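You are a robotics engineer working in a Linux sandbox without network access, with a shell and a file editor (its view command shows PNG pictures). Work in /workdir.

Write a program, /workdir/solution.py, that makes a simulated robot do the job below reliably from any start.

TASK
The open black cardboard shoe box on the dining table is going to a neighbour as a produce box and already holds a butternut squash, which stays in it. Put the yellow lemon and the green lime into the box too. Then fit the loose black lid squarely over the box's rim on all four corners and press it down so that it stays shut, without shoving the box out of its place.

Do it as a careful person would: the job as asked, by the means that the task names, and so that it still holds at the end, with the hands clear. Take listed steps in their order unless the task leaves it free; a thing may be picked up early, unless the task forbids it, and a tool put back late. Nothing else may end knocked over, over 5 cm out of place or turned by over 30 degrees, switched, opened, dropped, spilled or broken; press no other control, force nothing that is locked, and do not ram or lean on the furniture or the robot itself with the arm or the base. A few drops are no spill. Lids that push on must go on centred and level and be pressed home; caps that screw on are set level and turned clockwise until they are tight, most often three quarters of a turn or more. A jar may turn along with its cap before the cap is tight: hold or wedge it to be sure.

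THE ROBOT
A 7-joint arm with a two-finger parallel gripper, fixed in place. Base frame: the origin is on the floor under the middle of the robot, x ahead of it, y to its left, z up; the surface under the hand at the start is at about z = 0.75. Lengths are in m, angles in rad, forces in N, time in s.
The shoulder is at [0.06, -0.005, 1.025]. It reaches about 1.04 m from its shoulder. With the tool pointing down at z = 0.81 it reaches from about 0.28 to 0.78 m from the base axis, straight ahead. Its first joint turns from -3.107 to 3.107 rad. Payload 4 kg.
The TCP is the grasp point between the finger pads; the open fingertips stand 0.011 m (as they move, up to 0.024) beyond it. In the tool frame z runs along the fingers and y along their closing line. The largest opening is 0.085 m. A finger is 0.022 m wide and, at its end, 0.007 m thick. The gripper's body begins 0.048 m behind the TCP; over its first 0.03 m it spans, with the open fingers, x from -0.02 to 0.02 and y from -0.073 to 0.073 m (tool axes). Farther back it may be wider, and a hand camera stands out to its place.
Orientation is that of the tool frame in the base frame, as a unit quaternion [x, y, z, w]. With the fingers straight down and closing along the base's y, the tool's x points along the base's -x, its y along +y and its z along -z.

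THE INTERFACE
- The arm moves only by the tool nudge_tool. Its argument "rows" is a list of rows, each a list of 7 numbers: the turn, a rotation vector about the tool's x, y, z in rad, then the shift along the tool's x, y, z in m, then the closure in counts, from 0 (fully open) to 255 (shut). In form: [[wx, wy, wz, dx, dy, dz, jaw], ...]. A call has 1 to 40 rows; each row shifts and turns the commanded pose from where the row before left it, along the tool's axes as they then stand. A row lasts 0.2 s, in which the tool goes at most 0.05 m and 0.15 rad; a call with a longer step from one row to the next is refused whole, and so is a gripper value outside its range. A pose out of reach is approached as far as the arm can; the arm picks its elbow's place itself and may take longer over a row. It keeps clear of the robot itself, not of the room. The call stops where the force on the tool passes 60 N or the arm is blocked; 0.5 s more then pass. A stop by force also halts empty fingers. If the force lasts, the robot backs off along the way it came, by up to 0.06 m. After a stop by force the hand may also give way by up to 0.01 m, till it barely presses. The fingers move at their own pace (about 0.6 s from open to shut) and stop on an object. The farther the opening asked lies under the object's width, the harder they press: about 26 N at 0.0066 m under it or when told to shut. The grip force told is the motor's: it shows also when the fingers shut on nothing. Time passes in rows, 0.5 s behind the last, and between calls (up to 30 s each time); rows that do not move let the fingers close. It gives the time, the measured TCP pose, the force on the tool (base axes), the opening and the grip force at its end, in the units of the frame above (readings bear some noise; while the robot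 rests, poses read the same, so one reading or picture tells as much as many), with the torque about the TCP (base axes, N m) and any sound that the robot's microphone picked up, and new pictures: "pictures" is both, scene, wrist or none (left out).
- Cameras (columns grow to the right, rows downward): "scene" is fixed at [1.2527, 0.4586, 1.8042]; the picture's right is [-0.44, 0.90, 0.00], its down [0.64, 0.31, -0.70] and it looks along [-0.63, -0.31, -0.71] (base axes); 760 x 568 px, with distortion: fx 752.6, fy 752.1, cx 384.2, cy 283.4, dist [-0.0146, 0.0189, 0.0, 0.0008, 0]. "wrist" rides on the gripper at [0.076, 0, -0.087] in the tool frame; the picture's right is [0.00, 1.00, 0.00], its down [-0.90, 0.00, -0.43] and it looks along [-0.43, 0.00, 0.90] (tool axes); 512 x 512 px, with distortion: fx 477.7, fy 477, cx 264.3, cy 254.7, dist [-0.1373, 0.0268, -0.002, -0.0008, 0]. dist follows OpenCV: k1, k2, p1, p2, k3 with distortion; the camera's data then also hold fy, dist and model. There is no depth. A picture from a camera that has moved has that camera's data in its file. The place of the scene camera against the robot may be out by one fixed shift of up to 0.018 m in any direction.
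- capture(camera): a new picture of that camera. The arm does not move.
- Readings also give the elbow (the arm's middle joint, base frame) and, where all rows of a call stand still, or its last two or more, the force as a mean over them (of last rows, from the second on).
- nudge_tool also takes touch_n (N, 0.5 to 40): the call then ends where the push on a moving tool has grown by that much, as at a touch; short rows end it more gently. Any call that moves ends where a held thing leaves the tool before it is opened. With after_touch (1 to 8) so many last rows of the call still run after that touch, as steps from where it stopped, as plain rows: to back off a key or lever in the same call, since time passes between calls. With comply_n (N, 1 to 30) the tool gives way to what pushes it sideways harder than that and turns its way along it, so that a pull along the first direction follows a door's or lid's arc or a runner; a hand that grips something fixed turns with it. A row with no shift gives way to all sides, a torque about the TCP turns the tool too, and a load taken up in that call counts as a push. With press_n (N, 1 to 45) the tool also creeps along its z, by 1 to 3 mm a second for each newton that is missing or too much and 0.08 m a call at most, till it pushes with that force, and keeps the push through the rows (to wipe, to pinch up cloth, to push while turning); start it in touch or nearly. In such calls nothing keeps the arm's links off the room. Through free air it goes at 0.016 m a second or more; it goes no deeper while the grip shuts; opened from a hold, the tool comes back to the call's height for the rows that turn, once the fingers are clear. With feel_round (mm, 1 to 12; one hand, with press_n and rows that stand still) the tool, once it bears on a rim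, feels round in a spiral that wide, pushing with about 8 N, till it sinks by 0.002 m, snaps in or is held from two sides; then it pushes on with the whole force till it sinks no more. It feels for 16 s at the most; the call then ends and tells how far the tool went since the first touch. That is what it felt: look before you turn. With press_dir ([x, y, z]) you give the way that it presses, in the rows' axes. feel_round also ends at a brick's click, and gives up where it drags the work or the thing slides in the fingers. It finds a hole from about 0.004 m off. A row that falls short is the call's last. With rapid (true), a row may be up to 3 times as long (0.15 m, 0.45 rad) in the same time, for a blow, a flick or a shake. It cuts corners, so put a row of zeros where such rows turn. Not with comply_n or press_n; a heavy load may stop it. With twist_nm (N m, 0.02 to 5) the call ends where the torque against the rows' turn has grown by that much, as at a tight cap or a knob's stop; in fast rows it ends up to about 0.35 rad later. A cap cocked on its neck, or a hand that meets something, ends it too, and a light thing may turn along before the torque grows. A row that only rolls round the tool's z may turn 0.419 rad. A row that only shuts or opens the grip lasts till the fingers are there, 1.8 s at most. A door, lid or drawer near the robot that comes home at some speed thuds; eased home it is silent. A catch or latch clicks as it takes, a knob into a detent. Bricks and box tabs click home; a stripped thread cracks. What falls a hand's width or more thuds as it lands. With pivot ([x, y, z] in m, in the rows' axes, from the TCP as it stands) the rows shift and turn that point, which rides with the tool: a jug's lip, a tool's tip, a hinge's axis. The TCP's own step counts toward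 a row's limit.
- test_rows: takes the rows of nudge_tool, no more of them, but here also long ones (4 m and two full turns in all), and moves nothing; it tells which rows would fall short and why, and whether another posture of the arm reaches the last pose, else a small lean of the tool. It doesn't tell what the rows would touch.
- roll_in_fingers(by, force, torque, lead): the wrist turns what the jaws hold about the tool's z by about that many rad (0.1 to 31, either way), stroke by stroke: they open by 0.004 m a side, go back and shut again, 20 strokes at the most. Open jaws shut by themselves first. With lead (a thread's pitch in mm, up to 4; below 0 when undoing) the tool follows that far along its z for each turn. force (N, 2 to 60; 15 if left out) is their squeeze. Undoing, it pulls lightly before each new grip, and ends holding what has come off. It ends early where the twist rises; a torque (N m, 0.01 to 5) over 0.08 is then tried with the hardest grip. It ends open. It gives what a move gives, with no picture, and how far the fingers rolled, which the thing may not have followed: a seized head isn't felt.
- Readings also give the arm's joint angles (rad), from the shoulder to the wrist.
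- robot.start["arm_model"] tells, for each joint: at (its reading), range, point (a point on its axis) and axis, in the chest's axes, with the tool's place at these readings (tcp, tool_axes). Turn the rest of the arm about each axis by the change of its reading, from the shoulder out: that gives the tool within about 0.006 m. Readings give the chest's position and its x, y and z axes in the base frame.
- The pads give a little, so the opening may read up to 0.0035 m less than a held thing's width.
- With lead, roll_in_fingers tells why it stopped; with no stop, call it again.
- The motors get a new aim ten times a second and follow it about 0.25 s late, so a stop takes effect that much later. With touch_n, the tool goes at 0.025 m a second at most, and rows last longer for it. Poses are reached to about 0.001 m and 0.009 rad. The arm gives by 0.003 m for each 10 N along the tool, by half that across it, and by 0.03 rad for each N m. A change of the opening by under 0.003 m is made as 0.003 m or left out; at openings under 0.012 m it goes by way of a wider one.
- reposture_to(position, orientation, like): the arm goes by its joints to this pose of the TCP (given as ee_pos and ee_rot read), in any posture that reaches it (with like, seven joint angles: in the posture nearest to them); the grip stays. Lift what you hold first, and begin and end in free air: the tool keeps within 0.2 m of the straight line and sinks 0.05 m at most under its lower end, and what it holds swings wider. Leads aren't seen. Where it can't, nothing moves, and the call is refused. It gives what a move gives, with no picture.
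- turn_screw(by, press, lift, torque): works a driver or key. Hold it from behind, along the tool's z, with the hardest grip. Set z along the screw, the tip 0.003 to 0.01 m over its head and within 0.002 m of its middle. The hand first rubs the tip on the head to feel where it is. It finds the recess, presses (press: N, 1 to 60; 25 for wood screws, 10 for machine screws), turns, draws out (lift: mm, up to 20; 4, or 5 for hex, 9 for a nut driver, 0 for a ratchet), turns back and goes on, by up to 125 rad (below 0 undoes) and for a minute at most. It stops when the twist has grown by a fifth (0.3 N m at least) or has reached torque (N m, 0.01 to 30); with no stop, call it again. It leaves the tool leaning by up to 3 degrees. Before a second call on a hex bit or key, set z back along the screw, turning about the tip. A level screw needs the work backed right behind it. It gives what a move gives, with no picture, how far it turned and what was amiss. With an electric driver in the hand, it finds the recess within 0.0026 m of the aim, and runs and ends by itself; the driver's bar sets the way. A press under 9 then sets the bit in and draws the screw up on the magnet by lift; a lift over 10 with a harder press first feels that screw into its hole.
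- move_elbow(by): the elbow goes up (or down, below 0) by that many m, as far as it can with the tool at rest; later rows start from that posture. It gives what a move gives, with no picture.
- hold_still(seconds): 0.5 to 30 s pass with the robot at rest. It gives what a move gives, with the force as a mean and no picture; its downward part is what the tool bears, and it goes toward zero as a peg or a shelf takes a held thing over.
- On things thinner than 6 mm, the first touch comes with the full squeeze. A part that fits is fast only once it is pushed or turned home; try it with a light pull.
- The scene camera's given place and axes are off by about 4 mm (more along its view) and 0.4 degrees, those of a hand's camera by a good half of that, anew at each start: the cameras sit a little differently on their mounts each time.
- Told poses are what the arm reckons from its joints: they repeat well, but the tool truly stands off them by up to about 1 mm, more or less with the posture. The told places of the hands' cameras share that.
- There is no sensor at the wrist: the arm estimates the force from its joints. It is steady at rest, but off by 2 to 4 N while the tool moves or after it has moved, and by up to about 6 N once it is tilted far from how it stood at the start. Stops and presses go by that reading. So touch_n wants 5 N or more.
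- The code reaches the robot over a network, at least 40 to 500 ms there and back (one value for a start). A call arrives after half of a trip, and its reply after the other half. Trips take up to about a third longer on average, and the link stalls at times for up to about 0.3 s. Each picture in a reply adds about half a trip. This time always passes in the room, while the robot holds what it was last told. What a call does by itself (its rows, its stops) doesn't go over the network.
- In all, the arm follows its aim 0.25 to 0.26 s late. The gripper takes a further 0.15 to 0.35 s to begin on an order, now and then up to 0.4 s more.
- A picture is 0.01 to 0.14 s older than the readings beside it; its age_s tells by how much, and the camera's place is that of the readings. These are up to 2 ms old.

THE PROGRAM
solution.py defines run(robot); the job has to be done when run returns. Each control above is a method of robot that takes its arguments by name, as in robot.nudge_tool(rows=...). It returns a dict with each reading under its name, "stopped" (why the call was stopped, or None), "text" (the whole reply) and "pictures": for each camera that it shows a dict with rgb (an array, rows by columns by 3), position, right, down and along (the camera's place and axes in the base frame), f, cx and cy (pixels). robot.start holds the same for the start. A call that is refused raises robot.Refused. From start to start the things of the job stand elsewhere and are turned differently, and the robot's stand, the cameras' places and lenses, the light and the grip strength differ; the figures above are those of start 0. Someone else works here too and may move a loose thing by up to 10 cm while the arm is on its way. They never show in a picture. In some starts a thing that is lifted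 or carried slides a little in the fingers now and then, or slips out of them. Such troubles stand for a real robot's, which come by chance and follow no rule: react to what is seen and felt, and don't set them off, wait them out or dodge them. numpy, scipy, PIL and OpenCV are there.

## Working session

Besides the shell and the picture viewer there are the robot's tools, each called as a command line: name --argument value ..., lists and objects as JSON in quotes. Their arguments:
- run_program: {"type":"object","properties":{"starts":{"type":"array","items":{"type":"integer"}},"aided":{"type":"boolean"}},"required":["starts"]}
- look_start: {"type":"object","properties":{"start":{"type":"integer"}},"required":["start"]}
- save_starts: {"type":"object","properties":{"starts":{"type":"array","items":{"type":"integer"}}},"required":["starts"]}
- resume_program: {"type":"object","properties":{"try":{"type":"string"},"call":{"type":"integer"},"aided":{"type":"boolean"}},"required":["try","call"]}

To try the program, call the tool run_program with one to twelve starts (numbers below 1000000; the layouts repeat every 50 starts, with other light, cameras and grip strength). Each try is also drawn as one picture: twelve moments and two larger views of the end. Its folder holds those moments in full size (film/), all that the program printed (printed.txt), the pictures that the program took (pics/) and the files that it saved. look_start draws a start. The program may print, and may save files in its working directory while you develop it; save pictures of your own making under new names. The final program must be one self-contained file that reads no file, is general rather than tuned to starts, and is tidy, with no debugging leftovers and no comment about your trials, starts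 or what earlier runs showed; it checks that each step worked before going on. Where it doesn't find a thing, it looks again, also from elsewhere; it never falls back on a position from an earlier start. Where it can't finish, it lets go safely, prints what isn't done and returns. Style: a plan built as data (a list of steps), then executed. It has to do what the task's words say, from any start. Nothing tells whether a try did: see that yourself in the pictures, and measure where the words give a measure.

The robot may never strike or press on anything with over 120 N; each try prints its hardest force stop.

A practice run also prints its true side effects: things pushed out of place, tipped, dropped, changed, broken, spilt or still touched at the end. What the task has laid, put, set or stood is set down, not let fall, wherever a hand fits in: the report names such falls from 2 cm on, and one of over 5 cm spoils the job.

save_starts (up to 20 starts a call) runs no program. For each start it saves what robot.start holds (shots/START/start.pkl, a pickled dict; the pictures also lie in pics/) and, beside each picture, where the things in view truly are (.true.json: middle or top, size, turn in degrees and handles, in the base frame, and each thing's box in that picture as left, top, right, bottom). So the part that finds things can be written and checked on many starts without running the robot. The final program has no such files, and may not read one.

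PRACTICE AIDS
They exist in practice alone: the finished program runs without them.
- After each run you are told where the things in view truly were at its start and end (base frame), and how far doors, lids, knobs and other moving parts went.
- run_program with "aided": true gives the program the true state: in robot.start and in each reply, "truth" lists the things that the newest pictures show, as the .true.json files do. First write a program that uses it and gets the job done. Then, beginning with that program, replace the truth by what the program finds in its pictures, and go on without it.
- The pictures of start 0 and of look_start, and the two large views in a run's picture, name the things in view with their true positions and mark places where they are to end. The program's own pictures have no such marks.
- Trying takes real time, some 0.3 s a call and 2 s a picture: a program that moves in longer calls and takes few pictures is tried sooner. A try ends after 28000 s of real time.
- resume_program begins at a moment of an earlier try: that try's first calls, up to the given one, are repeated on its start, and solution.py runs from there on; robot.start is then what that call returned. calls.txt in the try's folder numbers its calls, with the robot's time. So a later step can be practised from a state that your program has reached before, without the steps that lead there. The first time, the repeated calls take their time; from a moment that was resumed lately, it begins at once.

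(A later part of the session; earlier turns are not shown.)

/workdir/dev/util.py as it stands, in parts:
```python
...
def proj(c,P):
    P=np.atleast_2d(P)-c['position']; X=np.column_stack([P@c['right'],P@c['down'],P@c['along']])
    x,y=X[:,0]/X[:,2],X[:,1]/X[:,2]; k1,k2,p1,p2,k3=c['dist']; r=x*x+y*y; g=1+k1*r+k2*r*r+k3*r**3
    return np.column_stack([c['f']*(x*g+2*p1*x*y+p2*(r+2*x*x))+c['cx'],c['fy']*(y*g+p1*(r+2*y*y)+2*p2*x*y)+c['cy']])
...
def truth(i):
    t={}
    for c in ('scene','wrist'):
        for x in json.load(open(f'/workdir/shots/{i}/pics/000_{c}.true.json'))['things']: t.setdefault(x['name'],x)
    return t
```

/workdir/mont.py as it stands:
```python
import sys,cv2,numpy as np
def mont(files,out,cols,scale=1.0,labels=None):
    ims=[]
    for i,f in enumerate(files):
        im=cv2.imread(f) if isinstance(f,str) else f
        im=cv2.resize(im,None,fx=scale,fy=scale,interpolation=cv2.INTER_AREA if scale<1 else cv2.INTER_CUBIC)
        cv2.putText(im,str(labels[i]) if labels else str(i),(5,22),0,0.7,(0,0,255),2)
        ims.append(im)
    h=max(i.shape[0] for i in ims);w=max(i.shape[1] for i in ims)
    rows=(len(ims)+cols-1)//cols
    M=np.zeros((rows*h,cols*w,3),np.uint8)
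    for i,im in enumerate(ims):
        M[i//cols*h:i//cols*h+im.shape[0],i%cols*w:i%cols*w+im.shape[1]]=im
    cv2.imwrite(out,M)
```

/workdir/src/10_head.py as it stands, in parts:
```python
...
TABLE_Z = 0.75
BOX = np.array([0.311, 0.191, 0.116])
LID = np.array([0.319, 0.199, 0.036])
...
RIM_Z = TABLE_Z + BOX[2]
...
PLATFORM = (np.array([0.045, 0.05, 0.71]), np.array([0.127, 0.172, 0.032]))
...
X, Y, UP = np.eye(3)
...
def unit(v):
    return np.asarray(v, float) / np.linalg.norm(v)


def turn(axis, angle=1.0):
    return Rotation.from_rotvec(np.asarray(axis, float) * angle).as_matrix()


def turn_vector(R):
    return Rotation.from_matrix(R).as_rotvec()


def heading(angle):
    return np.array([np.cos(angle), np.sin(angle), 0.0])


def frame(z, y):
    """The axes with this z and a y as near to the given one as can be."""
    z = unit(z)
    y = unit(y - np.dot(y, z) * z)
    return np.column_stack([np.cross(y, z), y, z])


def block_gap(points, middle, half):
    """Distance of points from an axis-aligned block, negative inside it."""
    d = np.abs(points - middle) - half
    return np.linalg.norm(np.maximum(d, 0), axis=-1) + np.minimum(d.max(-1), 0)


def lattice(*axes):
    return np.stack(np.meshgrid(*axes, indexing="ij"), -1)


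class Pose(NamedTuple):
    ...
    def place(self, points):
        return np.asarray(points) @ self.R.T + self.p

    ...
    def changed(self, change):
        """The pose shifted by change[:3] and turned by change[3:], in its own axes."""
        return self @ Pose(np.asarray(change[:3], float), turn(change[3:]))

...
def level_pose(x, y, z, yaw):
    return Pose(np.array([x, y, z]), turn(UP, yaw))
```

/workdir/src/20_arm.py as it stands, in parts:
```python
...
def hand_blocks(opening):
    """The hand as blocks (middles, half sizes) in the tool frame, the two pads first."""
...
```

View /workdir/v/a.png

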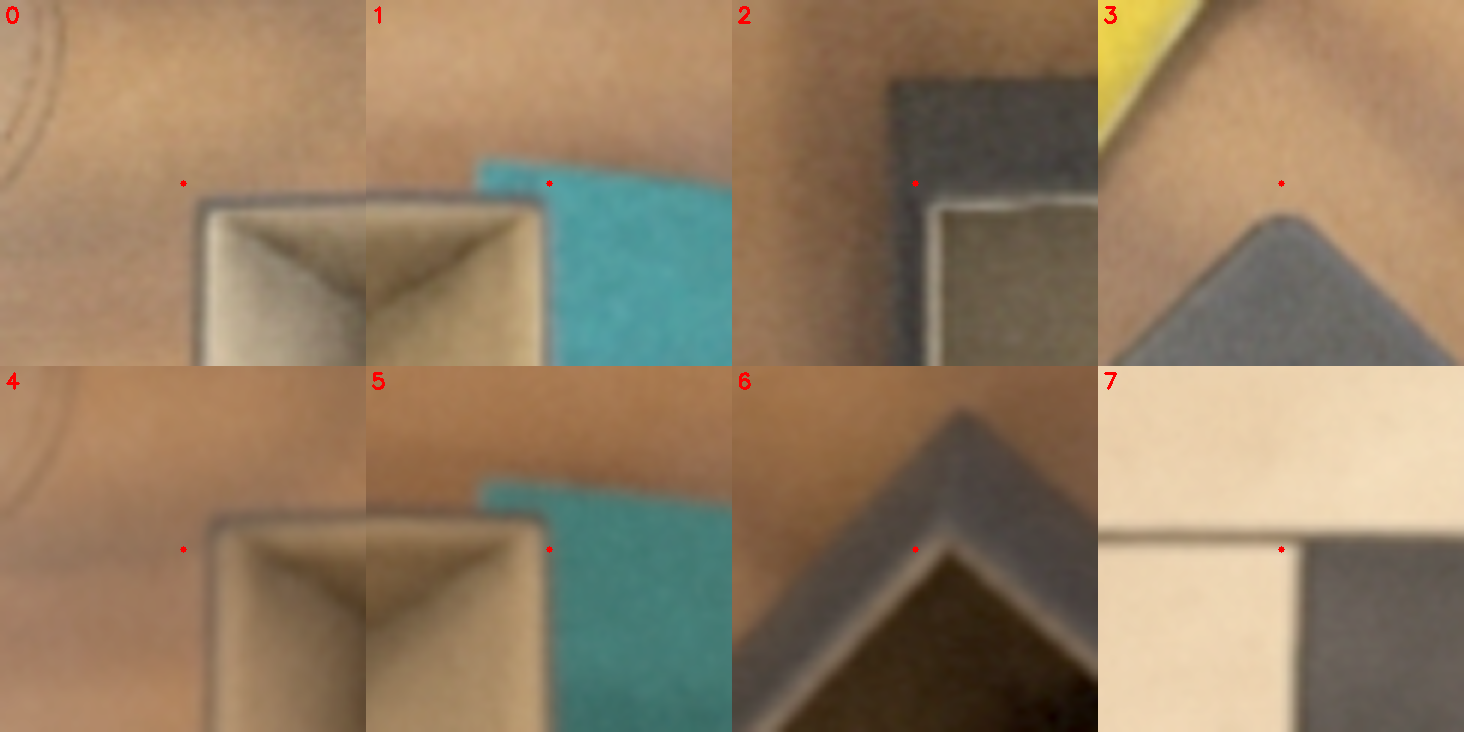

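```bash
cd /workdir; cat > src/30_vision.py <<'E'

# ---------------------------------------------------------------------------------------------
# Pictures
# ---------------------------------------------------------------------------------------------

WOOD_RGB = np.array([1.0, 0.68, 0.42])


def hue_saturation_value(rgb):
    return np.moveaxis(cv2.cvtColor(rgb.astype(np.float32), cv2.COLOR_RGB2HSV), -1, 0)


def between(values, low, high):
    return (values > low) & (values < high)


def disc(radius):
    return cv2.getStructuringElement(cv2.MORPH_ELLIPSE, (2 * radius + 1, 2 * radius + 1))


def white_balance(pictures):
    """The colour gains that give the table's wood its usual tone."""
    rgb = np.concatenate([cv2.blur(picture["rgb"], (4, 4))[::4, ::4] for picture in pictures]) / 255
    hue, saturation, value = hue_saturation_value(rgb)
    wood = rgb[between(hue, 12, 34) & between(saturation, 0.42, 0.8) & between(value, 0.2, 0.9)]
    return WOOD_RGB / np.median(wood / wood[:, :1], 0) if len(wood) > 1000 else np.ones(3)


def camera_pose(picture):
    axes = np.column_stack([picture["right"], picture["down"], picture["along"]])
    return Pose(np.array(picture["position"], float), turn(turn_vector(axes)))


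class Camera:
    """What is known about one camera: its colour gains and the error of its mount."""

    def __init__(self, pictures):
        self.gains = white_balance(pictures)
        self.error = np.zeros(6)


class View:
    """One picture, with the means to go between its pixels and the base frame."""

    def __init__(self, picture, camera, hand=None):
        self.camera, self.told = camera, camera_pose(picture)
        self.matrix = np.array([[picture["f"], 0, picture["cx"]],
                                [0, picture.get("fy", picture["f"]), picture["cy"]], [0, 0, 1]])
        self.distortion = np.array(picture.get("dist", np.zeros(5)), float)
        self.rgb = (picture["rgb"] / 255 * camera.gains).astype(np.float32)
        self.hue, self.saturation, self.value = hue_saturation_value(cv2.GaussianBlur(self.rgb, (0, 0), 1.0))
        self.vivid = 2 * self.rgb.max(2) - self.rgb.min(2)
        self.clear = np.zeros(self.hue.shape, np.float32)
        self.clear[2:-2, 2:-2] = 1
        if hand:
            self.hide_fingers(*hand)

    def hide_fingers(self, tool, opening):
        corners = np.array(list(product((-1, 1), repeat=3)))
        for middle, half in list(zip(*hand_blocks(opening)))[:6]:
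            outline = self.project(tool.place(middle + corners * (half + 0.003)), self.told)
            cv2.fillConvexPoly(self.clear, cv2.convexHull(outline.astype(np.int32)), 0)

    @property
    def pose(self):
        return self.told.changed(self.camera.error)

    def project(self, points, pose=None):
        local = (pose or self.pose).local(points)
        x, y = (local[..., i] / np.maximum(local[..., 2], 1e-3) for i in (0, 1))
        k1, k2, p1, p2, k3 = self.distortion
        r2 = np.minimum(x * x + y * y, 1.5)
        radial = 1 + k1 * r2 + k2 * r2 ** 2 + k3 * r2 ** 3
        bent = np.stack([x * radial + 2 * p1 * x * y + p2 * (r2 + 2 * x * x),
                         y * radial + p1 * (r2 + 2 * y * y) + 2 * p2 * x * y], -1)
        return np.clip(bent * np.diag(self.matrix)[:2] + self.matrix[:2, 2], -3000, 3000)

    def rays(self, pixels):
        flat = cv2.undistortPoints(np.array(pixels, float).reshape(-1, 1, 2), self.matrix, self.distortion)[:, 0]
        rays = np.column_stack([flat, np.ones(len(flat))]) @ self.pose.R.T
        return rays / np.linalg.norm(rays, axis=1, keepdims=True)

    @staticmethod
    def read(image, pixels):
        """The image's values at a 2-d array of pixels."""
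        return cv2.remap(image.astype(np.float32), pixels.astype(np.float32), None, cv2.INTER_LINEAR)

    def wood(self):
        return between(self.hue, 19, 32) & between(self.saturation, 0.40, 0.72)

    def cardboard(self):
        return between(self.hue, 31, 42) & between(self.saturation, 0.33, 0.85)

    def black(self):
        return (self.saturation < 0.33) & (self.value < 0.5)


def mosaic(views, images, points):
    """The mean of the views' images at a 2-d array of points, and which points were seen at all."""
    total, weight = 0, 0
    for view, image in zip(views, images):
        pixels = view.project(points)
        seen = view.read(view.clear, pixels)
        total, weight = total + seen * view.read(image, pixels), weight + seen
    return total / np.maximum(weight, 1e-6), weight > 0.5


# ---------------------------------------------------------------------------------------------
# Finding the table's edge, the box, the lid and the squash
# ---------------------------------------------------------------------------------------------

CELL = 0.004
GROUND = lattice(np.arange(0.05, 1.2, CELL), np.arange(-0.7, 0.85, CELL), [0.0])[:, :, 0]


def best_match(image, seen, depth_in_shape, reach, yaws, band=0.014, fill=0.0):
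    """Where and how turned a shape stands out best from its surround: score, cell and yaw."""
    span = np.arange(-int(reach / CELL), int(reach / CELL) + 1) * CELL
    offsets = lattice(span, span, [0.0])[:, :, 0]
    image, seen = (image * seen).astype(np.float32), seen.astype(np.float32)

    def mean(region):
        kernel = (region / region.sum()).astype(np.float32)
        cover = cv2.filter2D(seen, -1, kernel, borderType=cv2.BORDER_CONSTANT)
        return cv2.filter2D(image, -1, kernel, borderType=cv2.BORDER_CONSTANT) / np.maximum(cover, 1e-3), cover

    best = (-np.inf, None, None)
    for yaw in yaws:
        depth = depth_in_shape(offsets @ turn(UP, yaw))
        inside, cover_in = mean(between(depth, 0, band) + fill * (depth > 0))
        outside, cover_out = mean(between(depth, -band, 0))
        score = (inside - outside) * np.minimum(1, np.minimum(cover_in, cover_out) / 0.8)
        if score.max() > best[0]:
            best = (score.max(), np.unravel_index(score.argmax(), score.shape), yaw)
    return best


def find_rectangle(views, masks, size, z, fill):
    """The rough pose of a level rectangle at this height that the masks fill, or None."""
    image, seen = mosaic(views, masks, GROUND + z * UP)
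    seen &= block_gap(GROUND[..., :2], PLATFORM[0][:2], PLATFORM[1][:2]) > 0
    score, cell, yaw = best_match(image, seen, lambda p: -block_gap(p[..., :2], 0, size[:2] / 2), 0.21,
                                  np.radians(np.arange(0, 180, 3)), fill=fill)
    return level_pose(*GROUND[cell][:2], z, yaw) if score > 0.4 else None


def find_table_edge(views):
    """A frame on the table's near edge whose x points onto the table, or None."""
    wood, seen = mosaic(views, [view.wood() for view in views], GROUND + TABLE_Z * UP)
    points, wood, best = GROUND[seen], wood[seen], (0, None)
    for yaw in np.radians(np.arange(-45, 45, 0.5)):
        row = np.round(points @ heading(yaw) / CELL).astype(int) + 200
        share = np.bincount(row, wood, 500) / np.maximum(np.bincount(row, minlength=500), 60)
        rise = np.convolve(share, [1, 1, 1, -2, -2, -2], "same")[:200 + int(0.7 / CELL)] / 3
        if rise.max() > best[0]:
            best = (rise.max(), Pose((rise.argmax() - 200.5) * CELL * heading(yaw) + TABLE_Z * UP, turn(UP, yaw)))
    return best[1] if best[0] > 0.3 else None


SQUASH_BALLS = np.array([(-0.064, 0.051), (-0.045, 0.049), (-0.025, 0.043), (-0.005, 0.037), (0.015, 0.033),
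                         (0.035, 0.031), (0.055, 0.030), (0.075, 0.028)])
SQUASH_Z = TABLE_Z + 0.054


def depth_in_squash(points):
    return np.max([r - np.linalg.norm(points - x * X, axis=-1) for x, r in SQUASH_BALLS], 0)


def find_squash(view, box):
    """The pose of the squash (x towards its neck) in a view from above the box, or None."""
    spots = lattice(*(np.arange(-s / 2, s / 2, CELL) for s in BOX[:2]), [SQUASH_Z - RIM_Z])[:, :, 0]
    light, seen = mosaic([view], [np.log(view.value + 0.02)], box.place(spots))
    score, cell, yaw = best_match(light, seen, depth_in_squash, 0.14, np.radians(np.arange(0, 360, 5)), band=0.01)
    return box @ Pose(spots[cell], turn(UP, yaw)) if score > 0.25 else None


def outline(size, pose, eye, open_top):
    """Points on the edges of a black block that show from the eye: place, direction, way to the black side.

    The block's frame lies in the middle of its top. An open top shows as a black-to-brown step all round.
    """
    eye, half, edges = pose.local(eye), size / 2, []
    middle = -half[2] * UP
    faces = [(axis, side) for axis in range(3) for side in (-1, 1)]
    facing = {(axis, side): side * (eye - middle)[axis] > half[axis] for axis, side in faces}
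    for a, b in product(faces, faces):
        if a[0] >= b[0]:
            continue
        out_a, out_b = (side * np.eye(3)[axis] for axis, side in (a, b))
        along = np.eye(3)[3 - a[0] - b[0]]
        centre = middle + (out_a + out_b) * half
        if open_top and b == (2, 1):
            centre, black_side = centre - 0.0015 * out_a, out_a
        elif facing[a] != facing[b]:
            black_side = -(out_a + out_b)
            centre = centre + 0.0005 * black_side
        else:
            continue
        reach = along @ half - 0.008
        edges += [(centre + t * along, along, black_side) for t in np.arange(-reach, reach, 0.008)]
    return np.array(edges).transpose(1, 0, 2)


def seek_edges(view, pose, edges, width):
    """Where the edges show in the view, sought so many pixels to either side.

    Gives the edge points that were found, their pixels, the pixel normals, and how many were in sight.
    """
    points, along, black_side = edges
    pixels = view.project(pose.place(points))
    tangent = view.project(pose.place(points + 0.002 * along)) - pixels
    tangent /= np.linalg.norm(tangent, axis=1, keepdims=True) + 1e-9
    normal = tangent[:, ::-1] * [1, -1]
    normal *= np.sign(np.sum(normal * (pixels - view.project(pose.place(points + 0.002 * black_side))), 1))[:, None]
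    across = np.arange(-width - 1, width + 1.01, 0.25)
    lines = pixels[:, None] + across[:, None] * normal[:, None]
    profile = np.mean([view.read(view.vivid, lines + t * tangent[:, None]) for t in range(-2, 3)], 0)
    rise = ndimage.gaussian_filter1d(np.sqrt(profile + 0.02), 3, order=1)[:, 4:-4] * 4
    in_sight = view.read(view.clear, lines).min(1) > 0.9
    found = in_sight & (rise.max(1) > 0.02) & between(rise.argmax(1), 0, rise.shape[1] - 1)
    hits = pixels + across[4 + rise.argmax(1), None] * normal
    return points[found], hits[found], normal[found], in_sight.sum()


LEVEL = [0, 1, 5]
FREE = [0, 1, 2, 3, 4, 5]
MOUNT_SPREAD = np.array([0.002, 0.002, 0.003, 0.004, 0.004, 0.004])


def fit_blocks(views, blocks, calibrate=False, widths=(14, 8, 4, 3)):
    """Fits blocks (size, open top, rough pose, free axes) to their outlines, and if asked the camera's mount.

    Gives their poses, and for each the share of its outline in sight that was found where it belongs.
    """
    camera, poses = views[0].camera, [block[2] for block in blocks]
    starts = np.cumsum([0] + [len(block[3]) for block in blocks])

    def unpack(x):
        changes = np.zeros((len(blocks), 6))
        for change, block, start in zip(changes, blocks, starts):
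            change[block[3]] = x[start:start + len(block[3])]
        return [pose.changed(c) for pose, c in zip(poses, changes)], x[-6:] if calibrate else camera.error

    def misses(x):
        moved, error = unpack(x)
        return [np.sum((view.project(moved[i].place(points), view.told.changed(error)) - hits) * normal, 1)
                for i, view, (points, hits, normal, _) in sought]

    def residuals(x):
        prior = [x[:starts[-1]] / 0.05] + ([x[-6:] / MOUNT_SPREAD] * 8 if calibrate else [])
        return np.concatenate(misses(x) + prior)

    for width in widths:
        sought = [(i, view, seek_edges(view, poses[i], outline(size, poses[i], view.pose.p, open_top), width))
                  for i, (size, open_top, _, _) in enumerate(blocks) for view in views]
        first = np.concatenate([np.zeros(starts[-1]), camera.error if calibrate else []])
        x = least_squares(residuals, first, loss="cauchy", f_scale=width / 4, x_scale=0.001, max_nfev=25).x
        last = misses(x)
        poses, camera.error = unpack(x)
    good, in_sight = np.zeros((2, len(blocks)))
    for (i, _, found), miss in zip(sought, last):
        good[i] += np.sum(np.abs(miss) < 1.5)
        in_sight[i] += found[3]
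    return poses, good / np.maximum(in_sight, 60)


# ---------------------------------------------------------------------------------------------
# Finding the fruit and the things that stand around
# ---------------------------------------------------------------------------------------------

class Fruit(NamedTuple):
    name: str
    length: float
    width: float
    hues: tuple
    saturation: float


LEMON = Fruit("lemon", 0.084, 0.057, (39, 63), 0.62)
LIME = Fruit("lime", 0.059, 0.047, (63, 110), 0.58)


class Sighting(NamedTuple):
    eye: np.ndarray
    ray: np.ndarray
    distance: float
    long_axis: np.ndarray

    def at_height(self, z):
        return self.eye + self.ray * (z - self.eye[2]) / self.ray[2]


def fruit_mask(view, fruit):
    """The pixels of the fruit's colour, with the highlights among them."""
    coloured = between(view.hue, *fruit.hues) & (view.value > 0.12)
    patches, _ = ndimage.label(coloured & (view.saturation > fruit.saturation - 0.25))
    strong = ndimage.binary_opening(coloured & (view.saturation > fruit.saturation), disc(2))
    near = cv2.dilate(strong.astype(np.uint8), disc(12)) > 0
    mask = ndimage.binary_fill_holes(np.isin(patches, patches[strong]) & near)
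    return cv2.morphologyEx(mask.astype(np.uint8), cv2.MORPH_OPEN, disc(3))


def sight_fruit(view, fruit):
    """The whole, oval patches of the fruit's colour that have its size somewhere just above the table."""
    sightings = []
    for contour in cv2.findContours(fruit_mask(view, fruit), cv2.RETR_EXTERNAL, cv2.CHAIN_APPROX_NONE)[0]:
        hull = cv2.convexHull(contour)
        if cv2.contourArea(contour) < max(120, 0.85 * cv2.contourArea(hull)):
            continue
        if view.read(view.clear, contour).min() < 0.5:
            continue
        rays = view.rays(hull)
        axes = frame(rays.mean(0), view.pose.R[:, 1])
        local = rays @ axes
        m = cv2.moments((1000 * local[:, :2] / local[:, 2:]).astype(np.float32))
        spread, ways = np.linalg.eigh(np.array([[m["mu20"], m["mu11"]], [m["mu11"], m["mu02"]]]) / m["m00"])
        across, lengthways = 4 * np.sqrt(spread) / 1000 + 1 / view.matrix[0, 0]
        ray = unit(axes @ [m["m10"] / m["m00"], m["m01"] / m["m00"], 1000])
        distance = fruit.width / across
        on_table = (TABLE_Z + fruit.width / 2 - view.pose.p[2]) / min(ray[2], -0.05)
        if 0.68 < distance / on_table < 1.2 and lengthways / across < 1.15 * fruit.length / fruit.width:
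            long_axis = axes[:, :2] @ ways[:, 1]
            sightings.append(Sighting(view.pose.p, ray, distance, unit(long_axis - ray * long_axis[2] / ray[2])))
    return sightings


def triangulate(sightings):
    """The point nearest to the sightings' rays, and by how much it misses them."""
    aside = [np.eye(3) - np.outer(s.ray, s.ray) for s in sightings]
    point = np.linalg.lstsq(sum(aside), sum(A @ s.eye for A, s in zip(aside, sightings)), rcond=None)[0]
    return point, max(np.linalg.norm(A @ (point - s.eye)) for A, s in zip(aside, sightings))


TALLEST = 0.17


def clutter_heights(views):
    """For each ground cell, how high something may stand there: what no view sees the bare table through."""
    bare = []
    for view in views:
        light = cv2.GaussianBlur(np.log(view.value + 0.03), (0, 0), 0.8)
        smooth = np.abs(light - cv2.GaussianBlur(light, (0, 0), 2.5)) < 0.025
        bare.append(cv2.erode((view.wood() & smooth & (view.clear > 0)).astype(np.uint8), disc(3)))
    heights = np.zeros(GROUND.shape[:2])
    for height in np.arange(0.01, TALLEST + 0.001, 0.005):
        points = GROUND + (TABLE_Z + height) * UP
        free = np.any([view.read(mask, view.project(points)) > 0.9 for view, mask in zip(views, bare)], 0)
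        heights[~free] = height
    return heights

E
cat > dev/load.py <<'E'
import sys,time; sys.path.insert(0,'/workdir/dev'); sys.path.insert(0,'/workdir')
from util import start,truth,pickle
from mont import mont
import glob
for f in sorted(glob.glob('/workdir/src/*.py')): exec(compile(open(f).read(),f,'exec'))
def views_of(L,cam=None):
    cam=cam or Camera([r['pictures']['wrist'] for r in L[:5]])
    return [View(r['pictures']['wrist'],cam,(Pose(np.array(r['ee_pos']),Rotation.from_quat(r['ee_rot']).as_matrix()),r['gripper_width'])) for r in L]
SS=(2,7,10,14,19,23,24,34,41,42,49)
np.set_printoptions(suppress=True,linewidth=200)
E
cat > dev/t2.py <<'E'
exec(open('dev/load.py').read())
wrap=lambda a,t:(np.degrees(a)-t+90)%180-90
ims=[]
for s in SS:
    t0=time.time(); L=pickle.load(open(f'data/{s}.pkl','rb')); V=views_of(L); t=truth(s); B=np.array(t['shoe box']['centre']); Lc=B+[-0.1,0.33,0]
    S=V[:5]
    box=find_rectangle(S,[v.cardboard() for v in S],BOX,RIM_Z,0.3); lid=find_rectangle(S,[v.black() for v in S],LID,TABLE_Z+LID[2],0.3); edge=find_table_edge(S)
    print(s,np.round(V[0].camera.gains,2),'coarse',np.round((box.p-B)[:2]*1000),np.round((lid.p-Lc)[:2]*1000),'edge',np.round(edge.p[0]-B[0],3),np.round(np.degrees(edge.yaw),1),end=' ')
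    (box,lid),g=fit_blocks(V,[(BOX,True,box,LEVEL),(LID,False,lid,LEVEL)],True)
    sq=find_squash(V[-2],box)
    print('fine',np.round((box.p-B)[:2]*1000,1),round(wrap(box.yaw,90),2),np.round((lid.p-Lc)[:2]*1000,1),round(wrap(lid.yaw,0),2),np.round(g,2),np.round(V[0].camera.error*1000,1),'sq',np.round((sq.p-B)[:2]*1000),round(np.degrees(sq.yaw)),'%.1fs'%(time.time()-t0))
    for F in (LEMON,LIME):
        c=np.array(t[F.name]['centre']); ss=[x for v in V for x in sight_fruit(v,F)]
        ok=[x for x in ss if np.linalg.norm(x.at_height(c[2])-c)<0.02]
        p,m=triangulate(ok); top=min(ok,key=lambda x:x.ray[2])
        print('     ',F.name,len(ok),'false',len(ss)-len(ok),np.round((p-c)*1000,1),round(m*1000,1),'yaw',round(wrap(np.arctan2(top.long_axis[1],top.long_axis[0]),t[F.name]['yaw'])),np.round([x.distance/np.linalg.norm(c-x.eye) for x in ok],2))
    H=clutter_heights(V); ims.append(cv2.applyColorMap((H/0.17*255).astype(np.uint8),cv2.COLORMAP_TURBO))
mont(ims,'v/a.png',4,1.2,SS)
E
python3 dev/t2.py
```

```text
2 [1.   0.96 0.97] coarse [0. 0.] [0. 2.] edge -0.196 0.0 fine [-0.9  0.5] -0.03 [-0.   0.2] -0.13 [0.91 0.74] [ 2.5  0.7 -4.4 -3.9 -4.8  1.9] sq [35.  5.] -90 3.6s
      lemon 6 false 0 [ 1.9  1.8 -1.5] 1.8 yaw 0 [0.94 0.93 0.94 0.96 1.   0.94]
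      lime 8 false 0 [0.6 0.2 0.1] 1.1 yaw 3 [0.97 0.96 0.96 1.01 0.96 0.97 0.96 1.09]
7 [1.   0.98 0.97] coarse [-6.  4.] [-6. -2.] edge -0.202 0.0 fine [-1.8 -0.3] -0.08 [-1.7  0.2] -0.11 [0.89 0.89] [ 3.5 -1.3 -0.  -2.2  0.6  0.9] sq [34.  4.] -90 3.5s
      lemon 4 false 0 [-0.2 -4.8 -0.8] 1.4 yaw -3 [0.96 0.93 0.95 0.94]
      lime 2 false 0 [-1.2 -1.4  1.9] 0.5 yaw -6 [1. 1.]
10 [1.   1.05 1.06] coarse [2. 2.] [2. 0.] edge -0.198 -0.5 fine [ 0.7 -1.1] -0.04 [ 1.1 -0.7] -0.02 [0.91 0.87] [ 3.3 -0.3  0.1 -2.2 -0.7  3.1] sq [36.  3.] -90 3.4s
      lemon 6 false 0 [ 4.5 -1.4  0.3] 1.5 yaw 0 [0.95 0.94 0.95 0.95 0.97 1.04]
      lime 7 false 0 [ 0.9 -1.5  1.3] 3.3 yaw 0 [1.05 0.97 1.01 0.98 1.   1.06 0.99]
14 [1.   0.95 0.87] coarse [-2. -2.] [ 2. -4.] edge -0.198 0.0 fine [-0.5 -1.3] -0.08 [ 0.4 -0.8] -0.13 [0.97 0.76] [-0.  -0.6 -2.  -0.1  0.6  3.2] sq [35.  3.] -90 3.4s
      lemon 6 false 0 [-0.9  0.7 -2.4] 0.8 yaw -4 [0.94 0.94 0.98 0.95 0.95 1.07]
      lime 6 false 0 [-0.6 -1.4  0.6] 0.8 yaw -8 [1.   0.97 0.98 1.02 1.   1.  ]
19 [1.   0.99 1.01] coarse [2. 4.] [2. 2.] edge -0.198 0.5 fine [1.9 1.1] -0.03 [2.1 1.7] -0.13 [0.93 0.82] [ 0.7  0.6 -2.  -3.4  1.3 -1.4] sq [37.  6.] -90 3.8s
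      lemon 5 false 0 [3.8 2.1 0.4] 5.1 yaw 17 [0.97 1.08 1.08 1.19 1.15]
      lime 6 false 0 [ 3.9  0.9 -0.4] 1.3 yaw 3 [1.   1.08 1.   1.   1.1  1.02]
23 [1.   0.94 0.86] coarse [ 4. -2.] [4. 4.] edge -0.2 -0.5 fine [ 0.1 -1.2] -0.16 [ 0.9 -0.6] -0.23 [0.98 0.9 ] [-1.1  3.3  4.7 -2.4 -5.8  1.3] sq [36.  3.] -90 3.4s
      lemon 4 false 0 [ 3.2 -1.  -0.6] 2.7 yaw 0 [0.94 0.95 0.96 1.1 ]
      lime 5 false 0 [1.3 0.2 1.3] 0.6 yaw -8 [1.06 0.99 1.02 0.99 1.01]
24 [1.   0.99 1.02] coarse [-2.  0.] [-2. -2.] edge -0.198 0.0 fine [0.  0.3] -0.08 [0.7 1. ] -0.1 [0.9  0.88] [ 0.5 -2.2 -3.9 -2.3 -0.6 -0.4] sq [36.  5.] -90 3.3s
      lemon 4 false 0 [ 1.3 -4.5  1.4] 1.4 yaw -3 [1.   0.96 0.98 1.07]
      lime 6 false 0 [ 0.9 -1.4  0.4] 1.1 yaw -1 [1.08 1.   1.08 1.02 1.07 1.06]
34 [1.   1.05 1.08] coarse [-4.  2.] [0. 0.] edge -0.2 0.0 fine [-0.5 -0.1] -0.06 [-0.6  1.3] -0.12 [0.97 0.91] [ 2.   0.1 -4.4  2.5  1.8 -2.4] sq [35.  4.] -90 3.2sTraceback (most recent call last):
  File "/workdir/dev/t2.py", line 15, in <module>
    p,m=triangulate(ok); top=min(ok,key=lambda x:x.ray[2])
        ~~~~~~~~~~~^^^^
  File "/workdir/src/30_vision.py", line 330, in triangulate
    point = np.linalg.lstsq(sum(aside), sum(A @ s.eye for A, s in zip(aside, sightings)), rcond=None)[0]
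            ~~~~~~~~~~~~~~~^^^^^^^^^^^^^^^^^^^^^^^^^^^^^^^^^^^^^^^^^^^^^^^^^^^^^^^^^^^^^^^^^^^^^^^^^^
    _assert_2d(a, b)
    ~~~~~~~~~~^^^^^^
    raise LinAlgError('%d-dimensional array given. Array must be '
            'two-dimensional' % a.ndim)
numpy.linalg.LinAlgError: 0-dimensional array given. Array must be two-dimensional
```

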